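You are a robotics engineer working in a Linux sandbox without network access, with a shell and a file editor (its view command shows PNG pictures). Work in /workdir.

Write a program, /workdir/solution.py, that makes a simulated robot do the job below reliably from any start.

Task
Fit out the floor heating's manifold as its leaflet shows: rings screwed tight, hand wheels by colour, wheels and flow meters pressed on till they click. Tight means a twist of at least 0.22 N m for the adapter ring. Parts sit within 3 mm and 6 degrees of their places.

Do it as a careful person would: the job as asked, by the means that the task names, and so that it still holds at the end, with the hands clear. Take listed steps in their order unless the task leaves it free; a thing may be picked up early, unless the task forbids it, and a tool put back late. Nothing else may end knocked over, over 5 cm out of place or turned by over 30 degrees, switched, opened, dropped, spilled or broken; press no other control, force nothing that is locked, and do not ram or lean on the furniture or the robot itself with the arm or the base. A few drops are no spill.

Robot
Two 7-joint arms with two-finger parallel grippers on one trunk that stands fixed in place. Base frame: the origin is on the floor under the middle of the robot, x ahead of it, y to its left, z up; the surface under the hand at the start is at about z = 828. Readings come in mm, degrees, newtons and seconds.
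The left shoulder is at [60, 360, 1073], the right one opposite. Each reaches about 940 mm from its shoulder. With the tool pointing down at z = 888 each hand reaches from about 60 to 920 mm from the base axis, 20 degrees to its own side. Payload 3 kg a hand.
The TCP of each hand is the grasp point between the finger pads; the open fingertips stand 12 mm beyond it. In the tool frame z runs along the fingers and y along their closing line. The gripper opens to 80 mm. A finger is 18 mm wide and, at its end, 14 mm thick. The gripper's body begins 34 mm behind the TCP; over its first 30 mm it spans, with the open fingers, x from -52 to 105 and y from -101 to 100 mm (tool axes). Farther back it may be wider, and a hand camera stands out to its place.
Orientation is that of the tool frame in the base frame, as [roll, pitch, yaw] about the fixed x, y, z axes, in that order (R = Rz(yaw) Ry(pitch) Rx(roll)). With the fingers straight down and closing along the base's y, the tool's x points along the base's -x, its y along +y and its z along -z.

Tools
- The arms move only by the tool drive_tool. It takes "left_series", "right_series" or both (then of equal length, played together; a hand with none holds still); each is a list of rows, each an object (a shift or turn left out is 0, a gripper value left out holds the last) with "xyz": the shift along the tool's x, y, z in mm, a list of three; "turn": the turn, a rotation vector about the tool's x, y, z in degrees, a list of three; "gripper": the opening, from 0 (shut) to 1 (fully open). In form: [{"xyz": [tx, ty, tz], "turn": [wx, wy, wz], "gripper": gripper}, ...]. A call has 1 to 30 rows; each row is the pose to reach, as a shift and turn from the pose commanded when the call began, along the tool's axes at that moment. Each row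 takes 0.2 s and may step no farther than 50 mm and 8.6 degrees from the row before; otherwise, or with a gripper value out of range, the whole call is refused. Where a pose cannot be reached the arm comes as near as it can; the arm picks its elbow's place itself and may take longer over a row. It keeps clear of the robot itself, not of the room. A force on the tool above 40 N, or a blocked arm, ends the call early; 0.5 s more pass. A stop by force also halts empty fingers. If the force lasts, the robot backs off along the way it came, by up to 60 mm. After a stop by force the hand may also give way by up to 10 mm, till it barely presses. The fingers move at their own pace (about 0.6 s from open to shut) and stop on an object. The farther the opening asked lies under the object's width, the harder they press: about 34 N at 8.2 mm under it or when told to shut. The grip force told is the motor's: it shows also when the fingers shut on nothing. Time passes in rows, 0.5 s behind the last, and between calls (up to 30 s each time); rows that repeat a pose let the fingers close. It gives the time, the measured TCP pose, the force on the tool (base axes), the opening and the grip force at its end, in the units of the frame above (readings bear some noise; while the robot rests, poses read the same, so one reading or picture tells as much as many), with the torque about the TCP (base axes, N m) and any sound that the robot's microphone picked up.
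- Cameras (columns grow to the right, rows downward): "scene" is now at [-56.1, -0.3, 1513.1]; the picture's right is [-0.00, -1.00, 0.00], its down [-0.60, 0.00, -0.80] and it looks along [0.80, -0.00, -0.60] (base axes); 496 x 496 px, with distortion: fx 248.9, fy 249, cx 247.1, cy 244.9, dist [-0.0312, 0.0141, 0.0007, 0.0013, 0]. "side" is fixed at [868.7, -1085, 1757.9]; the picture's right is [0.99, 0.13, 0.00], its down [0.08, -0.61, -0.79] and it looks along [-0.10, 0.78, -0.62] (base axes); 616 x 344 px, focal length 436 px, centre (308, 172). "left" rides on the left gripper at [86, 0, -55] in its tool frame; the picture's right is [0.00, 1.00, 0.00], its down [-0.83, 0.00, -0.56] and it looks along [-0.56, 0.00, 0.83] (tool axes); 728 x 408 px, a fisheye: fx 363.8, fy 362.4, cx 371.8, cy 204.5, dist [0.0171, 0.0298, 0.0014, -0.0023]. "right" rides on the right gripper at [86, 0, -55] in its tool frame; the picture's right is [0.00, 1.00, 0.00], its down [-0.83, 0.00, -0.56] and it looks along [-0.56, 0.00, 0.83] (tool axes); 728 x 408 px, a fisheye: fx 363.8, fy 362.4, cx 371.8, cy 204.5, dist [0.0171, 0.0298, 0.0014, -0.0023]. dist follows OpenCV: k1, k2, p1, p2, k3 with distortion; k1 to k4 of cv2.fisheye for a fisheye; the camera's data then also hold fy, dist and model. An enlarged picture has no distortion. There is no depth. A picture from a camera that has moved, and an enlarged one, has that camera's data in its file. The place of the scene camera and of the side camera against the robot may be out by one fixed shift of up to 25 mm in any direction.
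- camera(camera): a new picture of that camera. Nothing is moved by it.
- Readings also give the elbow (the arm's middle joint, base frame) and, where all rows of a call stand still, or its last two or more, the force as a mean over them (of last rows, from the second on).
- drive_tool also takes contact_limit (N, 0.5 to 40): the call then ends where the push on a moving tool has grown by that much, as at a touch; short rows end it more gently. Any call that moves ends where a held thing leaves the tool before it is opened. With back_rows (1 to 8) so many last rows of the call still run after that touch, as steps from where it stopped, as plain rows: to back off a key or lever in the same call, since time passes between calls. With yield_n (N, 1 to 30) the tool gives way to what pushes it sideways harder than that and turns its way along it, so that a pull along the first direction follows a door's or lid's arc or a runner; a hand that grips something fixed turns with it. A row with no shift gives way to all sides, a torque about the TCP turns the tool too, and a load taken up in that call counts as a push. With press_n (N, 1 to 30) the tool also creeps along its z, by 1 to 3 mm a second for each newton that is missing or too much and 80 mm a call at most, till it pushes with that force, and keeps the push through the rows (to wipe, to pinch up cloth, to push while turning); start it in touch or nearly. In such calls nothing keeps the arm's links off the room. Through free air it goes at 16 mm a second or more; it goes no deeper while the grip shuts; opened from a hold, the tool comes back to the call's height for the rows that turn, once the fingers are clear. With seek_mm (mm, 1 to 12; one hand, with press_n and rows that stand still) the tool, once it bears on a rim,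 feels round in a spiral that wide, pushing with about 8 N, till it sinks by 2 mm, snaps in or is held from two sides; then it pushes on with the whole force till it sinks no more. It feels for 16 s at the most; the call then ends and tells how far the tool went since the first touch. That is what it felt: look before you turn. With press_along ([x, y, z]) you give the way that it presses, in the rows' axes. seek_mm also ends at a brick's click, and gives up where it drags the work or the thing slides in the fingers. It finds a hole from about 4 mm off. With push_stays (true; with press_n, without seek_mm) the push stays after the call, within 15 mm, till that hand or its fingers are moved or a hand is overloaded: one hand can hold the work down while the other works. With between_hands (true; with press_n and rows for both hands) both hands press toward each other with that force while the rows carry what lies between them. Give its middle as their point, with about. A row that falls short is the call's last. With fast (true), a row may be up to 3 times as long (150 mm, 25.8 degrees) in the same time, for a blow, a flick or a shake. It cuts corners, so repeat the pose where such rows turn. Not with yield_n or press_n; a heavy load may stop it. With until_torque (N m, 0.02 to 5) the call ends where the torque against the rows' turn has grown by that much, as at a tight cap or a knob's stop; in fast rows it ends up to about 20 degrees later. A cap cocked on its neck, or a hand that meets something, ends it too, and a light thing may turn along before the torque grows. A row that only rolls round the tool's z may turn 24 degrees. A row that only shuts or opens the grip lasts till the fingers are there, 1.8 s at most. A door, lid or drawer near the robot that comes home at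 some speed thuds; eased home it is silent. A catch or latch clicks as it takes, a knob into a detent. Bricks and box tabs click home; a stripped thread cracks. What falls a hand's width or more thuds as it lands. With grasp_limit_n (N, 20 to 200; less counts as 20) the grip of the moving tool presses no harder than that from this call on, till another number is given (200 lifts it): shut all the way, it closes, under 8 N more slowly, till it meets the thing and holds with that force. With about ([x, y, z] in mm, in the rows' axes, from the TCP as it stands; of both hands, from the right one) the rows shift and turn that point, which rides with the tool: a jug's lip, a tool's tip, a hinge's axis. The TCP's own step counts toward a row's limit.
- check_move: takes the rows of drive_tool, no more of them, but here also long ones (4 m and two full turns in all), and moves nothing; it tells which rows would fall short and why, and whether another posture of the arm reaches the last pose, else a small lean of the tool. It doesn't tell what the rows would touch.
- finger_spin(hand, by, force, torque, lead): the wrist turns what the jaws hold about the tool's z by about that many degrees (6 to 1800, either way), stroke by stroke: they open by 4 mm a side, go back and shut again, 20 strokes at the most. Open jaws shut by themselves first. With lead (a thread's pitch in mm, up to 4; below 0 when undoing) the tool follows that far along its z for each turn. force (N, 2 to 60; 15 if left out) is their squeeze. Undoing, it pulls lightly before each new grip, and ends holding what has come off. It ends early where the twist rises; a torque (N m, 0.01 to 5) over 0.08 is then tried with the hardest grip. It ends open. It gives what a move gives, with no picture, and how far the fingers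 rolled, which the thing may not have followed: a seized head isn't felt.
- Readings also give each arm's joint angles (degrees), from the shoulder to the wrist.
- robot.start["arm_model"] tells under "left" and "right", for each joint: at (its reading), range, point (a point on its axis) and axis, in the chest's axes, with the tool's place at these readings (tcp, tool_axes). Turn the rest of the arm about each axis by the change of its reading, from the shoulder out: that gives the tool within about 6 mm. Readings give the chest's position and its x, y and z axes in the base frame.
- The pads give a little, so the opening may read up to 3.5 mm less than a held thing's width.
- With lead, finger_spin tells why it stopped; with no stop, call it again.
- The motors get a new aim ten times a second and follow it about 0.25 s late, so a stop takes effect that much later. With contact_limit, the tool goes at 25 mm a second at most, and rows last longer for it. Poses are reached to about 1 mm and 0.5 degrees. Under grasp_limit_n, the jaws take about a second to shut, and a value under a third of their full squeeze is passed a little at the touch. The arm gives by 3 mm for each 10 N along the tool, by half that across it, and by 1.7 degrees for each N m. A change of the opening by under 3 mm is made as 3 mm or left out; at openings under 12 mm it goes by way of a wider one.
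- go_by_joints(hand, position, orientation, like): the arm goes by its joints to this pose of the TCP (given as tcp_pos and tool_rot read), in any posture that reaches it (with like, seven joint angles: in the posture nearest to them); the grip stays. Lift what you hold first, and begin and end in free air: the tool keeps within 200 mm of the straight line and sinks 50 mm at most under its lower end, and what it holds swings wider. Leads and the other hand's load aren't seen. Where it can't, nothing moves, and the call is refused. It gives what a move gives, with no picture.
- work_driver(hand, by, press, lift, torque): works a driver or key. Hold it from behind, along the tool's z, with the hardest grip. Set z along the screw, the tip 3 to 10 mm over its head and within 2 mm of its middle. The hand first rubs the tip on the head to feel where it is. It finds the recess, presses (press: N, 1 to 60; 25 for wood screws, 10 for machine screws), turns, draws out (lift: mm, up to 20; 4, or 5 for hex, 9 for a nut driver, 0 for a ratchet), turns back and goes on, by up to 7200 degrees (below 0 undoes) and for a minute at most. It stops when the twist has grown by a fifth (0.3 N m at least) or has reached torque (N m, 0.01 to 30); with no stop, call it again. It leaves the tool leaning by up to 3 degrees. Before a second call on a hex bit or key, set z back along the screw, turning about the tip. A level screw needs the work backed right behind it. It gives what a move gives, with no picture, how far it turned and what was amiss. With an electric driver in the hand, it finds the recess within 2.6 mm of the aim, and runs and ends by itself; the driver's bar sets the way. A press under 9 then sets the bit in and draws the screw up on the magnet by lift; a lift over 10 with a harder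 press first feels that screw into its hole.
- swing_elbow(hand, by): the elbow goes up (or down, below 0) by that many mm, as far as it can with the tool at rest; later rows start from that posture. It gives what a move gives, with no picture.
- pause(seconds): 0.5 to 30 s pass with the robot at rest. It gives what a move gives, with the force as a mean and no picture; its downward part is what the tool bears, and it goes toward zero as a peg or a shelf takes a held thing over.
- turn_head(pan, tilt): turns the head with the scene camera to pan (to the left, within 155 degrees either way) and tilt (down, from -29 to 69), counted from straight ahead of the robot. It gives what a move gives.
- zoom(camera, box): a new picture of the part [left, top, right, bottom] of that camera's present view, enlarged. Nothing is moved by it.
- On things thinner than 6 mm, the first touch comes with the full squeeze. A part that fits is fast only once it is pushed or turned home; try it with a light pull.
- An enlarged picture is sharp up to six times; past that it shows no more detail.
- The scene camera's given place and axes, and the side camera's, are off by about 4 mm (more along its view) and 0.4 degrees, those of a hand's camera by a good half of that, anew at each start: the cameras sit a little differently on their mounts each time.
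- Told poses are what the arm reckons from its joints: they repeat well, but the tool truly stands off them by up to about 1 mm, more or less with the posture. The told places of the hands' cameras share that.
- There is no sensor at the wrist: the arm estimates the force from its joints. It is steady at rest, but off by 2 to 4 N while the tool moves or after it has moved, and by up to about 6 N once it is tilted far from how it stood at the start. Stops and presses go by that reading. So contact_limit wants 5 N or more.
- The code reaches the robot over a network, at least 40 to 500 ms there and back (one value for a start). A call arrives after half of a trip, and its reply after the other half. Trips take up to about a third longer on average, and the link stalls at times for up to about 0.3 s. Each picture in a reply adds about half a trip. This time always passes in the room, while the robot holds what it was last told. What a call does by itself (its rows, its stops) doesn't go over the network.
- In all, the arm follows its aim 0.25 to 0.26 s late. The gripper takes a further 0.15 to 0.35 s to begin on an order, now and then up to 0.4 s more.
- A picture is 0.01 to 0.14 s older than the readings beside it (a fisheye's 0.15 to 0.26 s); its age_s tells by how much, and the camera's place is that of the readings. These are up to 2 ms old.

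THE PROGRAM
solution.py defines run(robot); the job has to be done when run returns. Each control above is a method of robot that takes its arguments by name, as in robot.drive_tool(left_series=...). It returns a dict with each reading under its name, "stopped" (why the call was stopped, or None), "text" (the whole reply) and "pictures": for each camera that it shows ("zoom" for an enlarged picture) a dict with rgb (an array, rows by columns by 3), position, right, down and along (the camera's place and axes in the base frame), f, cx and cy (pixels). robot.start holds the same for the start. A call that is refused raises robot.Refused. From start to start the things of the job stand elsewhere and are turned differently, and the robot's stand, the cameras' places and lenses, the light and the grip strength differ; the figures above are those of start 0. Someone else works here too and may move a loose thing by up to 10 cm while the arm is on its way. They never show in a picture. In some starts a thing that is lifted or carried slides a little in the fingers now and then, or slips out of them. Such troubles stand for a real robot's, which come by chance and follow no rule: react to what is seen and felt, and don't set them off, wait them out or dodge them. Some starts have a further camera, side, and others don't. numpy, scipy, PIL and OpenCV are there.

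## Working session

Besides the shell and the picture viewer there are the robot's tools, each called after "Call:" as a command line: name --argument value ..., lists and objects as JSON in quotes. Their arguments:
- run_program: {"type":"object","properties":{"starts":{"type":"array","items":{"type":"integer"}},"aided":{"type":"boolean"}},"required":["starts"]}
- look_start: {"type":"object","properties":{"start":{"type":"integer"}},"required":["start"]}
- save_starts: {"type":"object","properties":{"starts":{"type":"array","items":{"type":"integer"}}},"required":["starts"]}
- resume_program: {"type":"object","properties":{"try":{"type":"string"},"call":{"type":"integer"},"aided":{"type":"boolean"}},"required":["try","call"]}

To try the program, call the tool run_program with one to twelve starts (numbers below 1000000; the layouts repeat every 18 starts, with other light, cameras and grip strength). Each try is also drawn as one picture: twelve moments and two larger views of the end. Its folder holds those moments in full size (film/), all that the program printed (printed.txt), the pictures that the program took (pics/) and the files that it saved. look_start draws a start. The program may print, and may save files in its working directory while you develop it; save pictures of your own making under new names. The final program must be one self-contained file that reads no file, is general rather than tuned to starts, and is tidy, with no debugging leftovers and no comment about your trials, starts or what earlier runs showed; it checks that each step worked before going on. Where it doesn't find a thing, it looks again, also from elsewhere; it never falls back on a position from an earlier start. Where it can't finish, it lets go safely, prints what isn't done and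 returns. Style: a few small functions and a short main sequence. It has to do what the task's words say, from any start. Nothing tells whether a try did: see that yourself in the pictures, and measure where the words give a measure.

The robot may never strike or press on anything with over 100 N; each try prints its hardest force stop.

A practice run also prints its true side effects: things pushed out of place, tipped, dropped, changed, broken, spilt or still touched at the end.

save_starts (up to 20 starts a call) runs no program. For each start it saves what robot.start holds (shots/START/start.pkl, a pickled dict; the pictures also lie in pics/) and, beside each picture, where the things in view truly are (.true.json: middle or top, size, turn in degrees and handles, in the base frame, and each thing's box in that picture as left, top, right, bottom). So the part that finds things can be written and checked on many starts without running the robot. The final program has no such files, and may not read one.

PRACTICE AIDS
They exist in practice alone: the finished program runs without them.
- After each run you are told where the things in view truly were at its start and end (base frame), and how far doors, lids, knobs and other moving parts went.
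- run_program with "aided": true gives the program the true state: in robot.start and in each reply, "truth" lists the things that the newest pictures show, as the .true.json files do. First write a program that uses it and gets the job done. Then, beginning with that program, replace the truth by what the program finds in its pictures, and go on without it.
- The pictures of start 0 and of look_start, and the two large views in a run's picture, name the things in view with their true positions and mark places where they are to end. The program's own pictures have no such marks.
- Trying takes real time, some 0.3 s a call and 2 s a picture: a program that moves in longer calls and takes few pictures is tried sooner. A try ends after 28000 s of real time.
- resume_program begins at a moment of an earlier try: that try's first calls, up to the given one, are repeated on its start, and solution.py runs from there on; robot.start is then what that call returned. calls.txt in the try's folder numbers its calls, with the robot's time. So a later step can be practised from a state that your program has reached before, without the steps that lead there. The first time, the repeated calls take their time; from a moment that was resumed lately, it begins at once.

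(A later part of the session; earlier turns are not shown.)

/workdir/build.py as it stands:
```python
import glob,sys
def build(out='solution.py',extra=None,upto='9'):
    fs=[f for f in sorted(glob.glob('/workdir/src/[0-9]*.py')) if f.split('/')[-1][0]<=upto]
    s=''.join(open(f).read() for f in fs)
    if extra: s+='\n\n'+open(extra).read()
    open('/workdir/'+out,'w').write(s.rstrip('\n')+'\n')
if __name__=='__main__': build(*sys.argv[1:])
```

```bash
cd /workdir && cat src/2_vision.py src/3_find.py; cat viz.py
```

```text
# ----------------------------------------------------------------------------------- seeing

COLOURS = {  # hue, its tolerance, range of saturation, range of brightness
    "red": (1, 11, 0.6, 2, 0.07, 2), "yellow": (52, 9, 0.58, 2, 0.25, 2),
    "green": (124, 22, 0.45, 2, 0.12, 2), "blue": (223, 25, 0.5, 2, 0.07, 2),
    "brass": (38, 15, 0.62, 2, 0.1, 2), "bore": (0, 999, -1, 2, -1, 0.1),
    "black": (0, 999, -1, 0.24, -1, 0.26), "steel": (0, 999, -1, 0.32, 0.2, 2),
    "wood": (24, 9, 0.38, 0.76, 0.1, 2),
    "green tray": (140, 30, 0.25, 2, -1, 2), "white tray": (0, 999, -1, 0.28, 0.3, 2)}


def blur(image, sigma):
    return cv2.GaussianBlur(image, (0, 0), sigma) if sigma else image


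def above(value, limit, softness):
    return np.clip(0.5 + (value - limit) / softness, 0, 1)


class View:
    """A hand camera's picture; `fix` is a shift and a turn of the camera along its own axes."""

    def __init__(self, picture, fix=np.zeros(6)):
        self.picture = picture
        self.rgb = np.asarray(picture["rgb"], np.float32) / 255
        self.free = np.ones(self.rgb.shape[:2], np.float32)
        self.maps = {("free", 0): self.free}
        self.mount(fix)

    def hide(self, corners):
        """Disregard what lies behind a solid with these corners."""
        cv2.fillConvexPoly(self.free, cv2.convexHull(self.pixels(corners).astype(np.int32)), 0)

    def mount(self, fix):
        axes = np.array([self.picture[key] for key in ("right", "down", "along")], float)
        self.eye = np.asarray(self.picture["position"], float) + fix[:3] @ axes
        self.axes = rotation(fix[3:]) @ axes

    def pixels(self, points):
        picture = self.picture
        x, y, z = np.moveaxis((points - self.eye) @ self.axes.T, -1, 0)
        k, r = picture["dist"], np.sqrt(x * x + y * y) + 1e-9
        t = np.arctan2(r, z)
        s = t * t
        gain = t * (1 + s * (k[0] + s * (k[1] + s * (k[2] + s * k[3])))) / r
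        return np.stack([picture["cx"] + picture["f"] * gain * x,
                         picture["cy"] + picture["fy"] * gain * y], -1)

    def shows(self, points, margin=3):
        uv = self.pixels(points)
        return np.all((uv > margin) & (uv < np.array(self.rgb.shape[1::-1]) - margin), -1)

    def map(self, name, sigma=0):
        """How much each pixel has of a colour; for "edges", the doubled direction of edges."""
        if (name, sigma) not in self.maps:
            self.maps[name, sigma] = (blur(self.map(name), sigma) if sigma else
                                      self.edges() if name == "edges" else self.colour(name))
        return self.maps[name, sigma]

    def colour(self, name):
        hue, spread, pale, vivid, dark, bright = COLOURS[name]
        h, s, v = cv2.split(cv2.cvtColor(blur(self.rgb, 1.0), cv2.COLOR_RGB2HSV))
        s = s * v / (v + 0.02)
        return (above(spread, abs((h - hue + 180) % 360 - 180), 6) * above(s, pale, 0.14)
                * above(vivid, s, 0.14) * above(v, dark, 0.08) * above(bright, v, 0.08) * self.free)

    def edges(self):
        smooth = blur(self.rgb, 0.9)
        gx, gy = (cv2.Sobel(smooth, -1, *order, scale=0.125) for order in ((1, 0), (0, 1)))
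        xx, yy, xy = (gx * gx).sum(2), (gy * gy).sum(2), (gx * gy).sum(2)
        faint = 0.002 + 0.03 * blur(smooth.mean(2), 4)
        energy = np.sqrt((xx + yy + faint ** 2) * (blur(xx + yy, 2.5) + faint ** 2))
        return np.dstack([xx - yy, 2 * xy]) * (self.free / energy)[..., None]

    def sample(self, name, points, sigma=0):
        """The map's values at a grid (rows, columns, 3) of points."""
        uv = self.pixels(points).astype(np.float32)
        return cv2.remap(self.map(name, sigma), uv, None, cv2.INTER_LINEAR)


@dataclass
class Marks:
    """What a thing should look like.

    Edges are rows of point and tangent; spots are, for each colour, rows of point and weight.
    """
    edges: np.ndarray
    spots: dict


def cross_axes(axis, towards):
    side = np.cross(axis, towards)
    side = unit(side if side @ side > 1e-6 else np.cross(axis, X + 0.1 * Y))
    return side, np.cross(side, axis)


def cast(part, starts, directions, steps, shrink=0.0):
    """At which height rays first enter a part, whether they do, and where."""
    points = starts[:, None] + steps[:, None] * directions[:, None] - part.foot
    h = points @ part.axis
    r = np.sqrt(np.maximum((points * points).sum(2) - h * h, 0))
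    within = r < part.shape.radius_at(h) - shrink
    first = np.arange(len(h)), within.argmax(1)
    return h[first], within.any(1), points[first] + part.foot


def unhidden(points, eye, parts, reach=60):
    """Which points no part hides from the eye."""
    rays, free = unit(eye - points), np.ones(len(points), bool)
    for part in parts:
        near = free & (np.linalg.norm(np.cross(rays, part.middle - points), axis=1)
                       < np.hypot(part.shape.height / 2, part.shape.radius))
        free[near] = ~cast(part, points[near], rays[near], np.arange(0.8, reach, 1.5), 0.15)[1]
    return free


def outline(part, eye):
    """Points and tangents of those edges of a part that can be seen from the eye."""
    shape, points, tangents = part.shape, [], []
    side, front = cross_axes(part.axis, eye - part.middle)
    circles = {(band[end], band[2 + end]) for band in shape.bands for end in (0, 1)}
    for h, r in [shape.bore[:2], *circles, *shape.lines]:
        angles = np.linspace(0, 2 * np.pi, int(2.6 * r), endpoint=False)[:, None]
        points += [part.at(h) + r * (np.cos(angles) * front + np.sin(angles) * side)]
        tangents += [np.cos(angles) * side - np.sin(angles) * front]
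    for (low, high, r0, r1, _), sign in itertools.product(shape.bands, (-1, 1)):
        cosine = min(r0 / max((eye - part.middle) @ front, 1e-6), 1)
        out = cosine * front + sign * np.sqrt(1 - cosine ** 2) * side
        a, b = part.at(low) + r0 * out, part.at(high) + r1 * out
        count = int(np.linalg.norm(np.cross(unit(a - eye), b - a)) / 2.2)
        points += [a + (np.arange(count)[:, None] + 0.5) / max(count, 1) * (b - a)]
        tangents += [np.tile(unit(b - a), (count, 1))]
    bore, points, tangents = len(points[0]), np.vstack(points), np.vstack(tangents)
    seen = unhidden(points, eye, [part])
    seen[:bore] = (eye - part.at(shape.height)) @ part.axis > 0
    return np.column_stack([points, tangents])[seen]


def colour_spots(part, eye):
    """Points that should show a colour (weight > 0) or should not show the main one (< 0)."""
    shape, gaze = part.shape, unit(part.middle - eye)
    side, along = cross_axes(gaze, part.axis)
    step, reach = max(shape.radius / 5, 2), np.hypot(shape.height / 2, shape.radius)
    u, v = np.meshgrid(*(np.arange(-(size // step) - 3, size // step + 4) * step
                         for size in (shape.radius, reach)))
    plane = part.middle + u.reshape(-1, 1) * side + v.reshape(-1, 1) * along
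    h, hit, points = cast(part, plane, unit(plane - eye), np.arange(-reach, reach, 1.2))
    colours = np.array([band[4] for band in shape.bands], object)[
        np.searchsorted([band[1] for band in shape.bands[:-1]], h)]
    rays, mouth = plane - eye, part.at(shape.bore[0]) - eye
    off = rays * (mouth @ part.axis / (rays @ part.axis + 1e-9))[:, None] - mouth
    if mouth @ part.axis < 0:
        colours[np.linalg.norm(off, axis=1) < shape.bore[1]] = shape.bore[2]
    points, spots = np.where(hit[:, None], points, plane), {}
    for colour in set(colours[hit]) - {None}:
        own = hit & (colours == colour)
        weights = own / np.sqrt(own.sum() * np.sum(hit & colours.astype(bool)))
        if colour == shape.colour:
            grown = cv2.dilate(own.reshape(u.shape).astype(np.uint8), np.ones((5, 5)))
            halo = (grown.ravel() > 0) & ~hit
            weights = weights - halo / max(halo.sum(), 1)
        spots[colour] = np.column_stack([points, weights])[weights != 0]
    return spots


def marks_of(parts, eye, screens=()):
    """The marks of some parts, without those that they or the screens hide from each other."""
    edges, spots = [], {}
    for part in parts:
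        others = [other for other in (*parts, *screens) if other is not part]
        rows = outline(part, eye)
        edges.append(rows[unhidden(rows[:, :3], eye, others, 90)])
        for colour, rows in colour_spots(part, eye).items():
            spots.setdefault(colour, []).append(rows[unhidden(rows[:, :3], eye, others, 90)])
    spots = {colour: np.vstack(rows) for colour, rows in spots.items()}
    total = sum(np.maximum(rows[:, 3], 0).sum() for rows in spots.values())
    return Marks(np.vstack(edges), {colour: rows * [1, 1, 1, 1 / max(total, 0.3)]
                                    for colour, rows in spots.items() if len(rows)})


def colour_likeness(view, spots, matrices, shifts, sigma):
    return sum(view.sample(colour, rows[:, :3] @ matrices + shifts[:, None], sigma) @ rows[:, 3]
               for colour, rows in spots.items())


def likeness(view, marks, matrices, shifts, sigma=0, colour_share=1.0):
    """How well the picture agrees with the marks, for each of many small moves of them."""
    shown = view.shows(marks.edges[:, :3])
    if shown.sum() < 12:
        return np.zeros(len(shifts))
    points, tangents = np.hsplit(marks.edges[shown], 2)
    dx, dy = unit(view.pixels(points + 0.1 * tangents) - view.pixels(points)).T
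    wanted = np.column_stack([dy * dy - dx * dx, -2 * dx * dy]) / len(shown)
    matrices = matrices.transpose(0, 2, 1)
    edges = view.sample("edges", points @ matrices + shifts[:, None], sigma)
    colours = colour_likeness(view, marks.spots, matrices, shifts, sigma)
    return np.einsum("ijk,jk->i", edges, wanted) + colour_share * colours


def fit(view, marks, pivot, slides, turns=(), finest=0.15, stiffness=0.0):
    """Search, coarse to fine, the move of the marks that suits the picture best.

    Slides are vectors as long as the search is wide; turns likewise are rotation vectors about
    the pivot. Returns the move as matrix and shift, and its score.
    """
    slides, turns = np.reshape(slides, (-1, 3)), np.reshape(turns, (-1, 3))
    count, widest = len(slides) + len(turns), np.linalg.norm(slides, axis=1).max()
    half = 3 if count < 4 else 2
    grid = np.array(list(itertools.product(range(-half, half + 1), repeat=count))) / half
    scale = view.picture["f"] / np.linalg.norm(pivot - view.eye)
    best, span = np.zeros(count), 1.0
    while True:
        tries, step = best + span * grid, span * widest / half
        matrices = rotation(tries[:, len(slides):] @ turns)
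        shifts = pivot - matrices @ pivot + tries[:, :len(slides)] @ slides
        sigma = min((0, 1, 2, 4, 8), key=lambda s: abs(s - 0.4 * step * scale))
        scores = likeness(view, marks, matrices, shifts, sigma, min(step / 1.5, 1))
        k = np.argmax(scores - stiffness * (tries ** 2).sum(1))
        if step < finest:
            return matrices[k], shifts[k], likeness(view, marks, matrices[[k]], shifts[[k]])[0]
        best, span = tries[k], span * (0.4 if half == 3 else 0.5)


def fit_part(view, part, slides, turns=(), screens=(), **options):
    marks = marks_of([part], view.eye, screens)
    matrix, shift, score = fit(view, marks, part.middle, slides, turns, **options)
    return replace(part.moved(matrix, shift), score=score)


def scan(view, marks, pivot, reach, step, yaws=(0,), most=1):
    """The level moves, within reach, at which the colours of the marks suit best."""
    gx, gy = np.meshgrid(*(np.arange(-size, size + 1, step) for size in reach))
    offsets = gx.reshape(-1, 1) * X + gy.reshape(-1, 1) * Y
    every = {colour: 1 + len(rows) // 140 for colour, rows in marks.spots.items()}
    spots = {colour: rows[::every[colour]] * [1, 1, 1, every[colour]]
             for colour, rows in marks.spots.items()}
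    sigma = 2 if step * view.picture["f"] > 4 * np.linalg.norm(pivot - view.eye) else 1
    matrices = [turn(UP, yaw) for yaw in yaws]
    scores = np.array([colour_likeness(view, spots, m.T, offsets + pivot - m @ pivot, sigma)
                       for m in matrices])
    best = scores.max(0).reshape(gx.shape).astype(np.float32)
    peaks = np.flatnonzero((best == cv2.dilate(best, np.ones((7, 7)))) & (best > 0.15))
    moves = []
    for k in peaks[np.argsort(-best.ravel()[peaks])][:most]:
        matrix = matrices[scores[:, k].argmax()]
        moves.append((matrix, offsets[k] + pivot - matrix @ pivot))
    return moves


def refit_stand(view, stand, span=6.0, **options):
    marks = stand.marks(view.eye, **options)
    matrix, shift, score = fit(view, marks, stand.origin, [span * X, span * Y], [span * UP / 2.4])
    return replace(stand.moved(matrix, shift), score=score)


def likeliest(things):
    return max(things, key=lambda thing: thing.score)


def find_stand(view, guess, reach):
    """Look for the manifold or a tray within reach of a guess."""
    moves = scan(view, guess.marks(view.eye), guess.origin, reach, 6, np.arange(-24, 25, 4), 3)
    best = likeliest([refit_stand(view, guess, 9),
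                      *(refit_stand(view, guess.moved(*move), 9) for move in moves)])
    alike = [refit_stand(view, best.shifted(y * best.axes[:, 1]), 9) for y in guess.REPEATS]
    return refit_stand(view, likeliest([best, *alike]), 3)


def resting(shape, view, point, tilt, heading, floor_at):
    """The part at rest whose heart is seen where the point is."""
    axis = turn(UP, heading) @ turn(Y, tilt) @ UP
    heart = point
    for _ in range(2):
        z = floor_at(heart) + shape.sag(tilt) + shape.heart * axis[2]
        heart = view.eye + (point - view.eye) * (z - view.eye[2]) / (point - view.eye)[2]
    return Part(shape, heart - shape.heart * axis, axis)


def refit_part(view, part, span=4.0, screens=(), finest=0.15):
    turns = [] if abs(part.axis[2]) > 0.9 else [2.5 * span * UP]
    return fit_part(view, part, [span * X, span * Y], turns, screens, finest=finest)


def recognise(view, shape, point, floor_at, screens):
    """The way of resting in which a part at this point of the picture suits it best."""
    best = None
    for tilt in shape.tilts:
        guesses = [resting(shape, view, point, tilt, heading, floor_at)
                   for heading in (range(0, 360, 24) if tilt % 180 else (0,))]
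        rough = [fit_part(view, guess, [6 * X, 6 * Y], screens=screens, finest=3)
                 for guess in guesses]
        for guess in sorted(rough, key=lambda part: -part.score)[:2]:
            part = refit_part(view, refit_part(view, guess, 6, screens, 1), 2, screens)
            if best is None or part.score > best.score:
                best = part
        if best.score > shape.doubt + 0.5:
            break
    return best


def find_parts(view, shape, centre, reach, floor_at, screens=(), most=6):
    """Parts of a shape within reach of a centre, the likeliest first."""
    guess = Part(shape, centre * FLAT + floor_at(centre) * UP, UP)
    found = []
    for _, shift in scan(view, marks_of([guess], view.eye), guess.foot, reach, 4, most=most):
        found.append(recognise(view, shape, guess.at(shape.heart) + shift, floor_at, screens))
    return sorted(found, key=lambda part: -part.score)


def sightings(view, manifold):
    """Where the mouths of the manifold's sockets and spigots are: on it, and in the picture."""
    rows = []
    for part in manifold.parts():
        seen = fit_part(view, part, [4 * X, 4 * Y], finest=0.08)
        if view.shows(part.at(16), 25) and seen.score > 1.2:
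            rows.append([*manifold.local(part.at(16)), *view.pixels(seen.at(16))])
    return np.reshape(rows, (-1, 5))


def camera_fix(views, manifold):
    """How a camera sits on its mount, from several views of the manifold; and the misfit."""
    seen = [sightings(view, refit_stand(view, manifold, 9)) for view in views]
    if sum(len(rows) > 3 for rows in seen) < 3:
        return np.zeros(6), np.inf

    def misses(values):
        axes, origin = turn(UP, values[6]) @ manifold.axes, manifold.origin + [*values[7:], 0]
        errors = [values[:6] / [1.5, 1.5, 3, 0.25, 0.25, 0.25]]
        for view, rows in zip(views, seen):
            view.mount(values[:6])
            errors.append((view.pixels(rows[:, :3] @ axes.T + origin) - rows[:, 3:]).ravel() / 0.3)
        return np.concatenate(errors)

    best = least_squares(misses, np.zeros(9), loss="soft_l1")
    return best.x[:6], 0.3 * np.median(abs(best.fun))


def wood_ends(view, start, direction, length):
    """How far the bare counter is seen to go on from a point."""
    points = start + np.arange(length)[:, None] * direction
    other = (view.sample("wood", points[None])[0] < 0.4) & view.shows(points)
    solid = np.convolve(other, np.ones(10), "valid") > 9.5
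    return solid.argmax() if solid.any() else length


def find_leaflet(view, tray):
    """The nearest corner of the foot of the leaflet's easel, which stands left of a tray."""
    rows, side = np.arange(-40, 41, 10), Tray.HALF[1] + 4
    gaps = [side + wood_ends(view, tray.place(x, side, 0), tray.axes[:, 1], 150) for x in rows]
    slope = np.clip(np.median(np.subtract(gaps[4:], gaps[:-4])) / 40, -0.25, 0.25)
    edge = Pose(tray.place(0, np.median(gaps), 0), turn(UP, np.degrees(slope)) @ tray.axes)
    line = np.array([edge.place(x, 8, 0) for x in range(-165, 165)])
    hidden = 1 - view.sample("free", line[None])[0]
    other = 0.5 - view.sample("wood", line[None])[0] - 0.5 * hidden
    fits = np.convolve(other, np.r_[[-3] * 12, [1] * 192, [-3] * 12], "valid")
    return replace(edge, origin=line[fits.argmax() + 12] - 8 * edge.axes[:, 1])


def collar_colours(view, manifold):
    """The colour that is marked round each spigot."""
    rim = [r * turn(UP, angle) @ X for angle in range(0, 360, 10) for r in (14, 16)]
    spigots = [manifold.seat(SPIGOT, station) for station in range(4)]
    collars = np.array([spigot.at(-5) + rim for spigot in spigots])
    seen = [unhidden(points, view.eye, spigots) for points in collars]
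    shares = {colour: (view.sample(colour, collars) * seen).sum(1) for colour in WHEELS}
    return max(itertools.permutations(WHEELS),
               key=lambda order: sum(shares[colour][k] for k, colour in enumerate(order)))
import build; build.build('S.py')
from S import *
from dev import load
from sel import pics
import json,time
from PIL import Image
def truth(n): return json.load(open(f'/workdir/data/{n}/truth.json'))
def overlay(view,things,centre=None,half=60,size=300,gain=True,txt=''):
    im=view.rgb.copy()
    if centre is None: u0,v0,k=0,0,size/728; W,H=size,int(408*k)
    else:
        u,v=view.pixels(np.array(centre,float)); r=half*view.picture['f']/np.linalg.norm(centre-view.eye); k=size/(2*r); u0,v0=u-r,v-r; W=H=size
    im=cv2.warpAffine(im,np.array([[k,0,-k*u0],[0,k,-k*v0]]),(W,H),flags=cv2.INTER_CUBIC)
    im=(np.clip(im,0,1)**(.7 if gain else 1)*255).astype(np.uint8)
    for t in things:
        P=outline(t,view.eye)[:,:3] if isinstance(t,Part) else t
        for a,b in (view.pixels(P)-[u0,v0])*k:
            if 0<=a<W and 0<=b<H: cv2.circle(im,(int(a*16),int(b*16)),12,(0,255,255),-1,cv2.LINE_AA,4)
    for i,l in enumerate(txt.split('\n')): cv2.putText(im,l,(3,12+12*i),0,.4,(255,255,0))
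    return im
def sheet(ims,cols,out='/workdir/pics/z.png'):
    h,w=max(i.shape[0] for i in ims),max(i.shape[1] for i in ims)
    W=np.zeros((h*((len(ims)+cols-1)//cols),w*cols,3),np.uint8)
    for k,i in enumerate(ims): W[k//cols*h:k//cols*h+i.shape[0],k%cols*w:k%cols*w+i.shape[1]]=i
    Image.fromarray(W).save(out)
np.set_printoptions(precision=2,suppress=True,linewidth=170)
import pickle
FIX=pickle.load(open('/workdir/fix.pkl','rb'))
def cview(n,k):
    f=pics(n)[k]; return View(load(f),FIX[n,'L' if 'left' in f else 'R'][:6])
import glob
def picmap(run):
    calls=[int(l.split()[0]) for l in open(f'/workdir/runs/{run}/calls.txt') if 'camera' in l]
    fs=sorted([f for f in glob.glob(f'/workdir/runs/{run}/pics/*.png') if not f.split('/')[-1].startswith('000')],key=lambda f:int(f.split('/')[-1].split('_')[0]))
    return dict(zip(calls[::-1],fs[::-1]))
def crops(run,calls,box=(250,130,500,330),cols=4,w=400,gamma=1):
    m=picmap(run); ims=[]
    for c in calls:
        im=Image.open(m[c]).convert('RGB').crop(box); im=np.array(im.resize((w,int(w*im.height/im.width)),Image.BICUBIC))
        im=((im/255)**gamma*255).astype(np.uint8)
        cv2.putText(im,str(c),(3,14),0,.5,(255,255,0)); ims.append(im)
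    sheet(ims,cols)
def ckfix(run):
    f=sorted(glob.glob(f'/workdir/runs/{run}/ck_*.pkl'))[0]; return pickle.load(open(f,'rb'))
def rview(run,call,_c={}):
    if run not in _c: _c[run]=(picmap(run),ckfix(run))
    m,c=_c[run]; f=m[call]; return View(load(f),c['fix']['left' if 'left' in f else 'right'])
def hand_of(view):
    p=view.picture; cam=np.array([p['right'],p['down'],p['along']],float).T
    mount=np.array([[0,1,0],[-0.829,0,-0.559],[-0.559,0,0.829]]).T
    ax=Rotation.from_matrix(cam@mount.T).as_matrix(); return Pose(np.array(p['position'])-ax@[86,0,-55],ax)
def hview(run,call,width):
    v=rview(run,call); h=hand_of(v)
    for sign,o in itertools.product((-1,1),(PAD,FINGER)):
        v.hide(np.array([h.place(x,sign*(width/2+y),z) for x in (-9.5,9.5) for y,z in o]))
    return v,h
```

```bash
cd /workdir; ls runs | tail -30; df -h /workdir | tail -1
```

```text
013_start4
014_start0
014_start1
014_start2
014_start3
014_start4
014_start5
014_start6
014_start7
014_start8
015_start10
015_start11
015_start12
015_start13
015_start14
015_start15
015_start16
015_start17
015_start9
016_start6
017_start6
018_start6
019_start0
020_start0
021_start0
022_start2
022_start7
023_start2
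023_start8
024_start0
/dev/vda        252G  2.0G   80G   3% /
```

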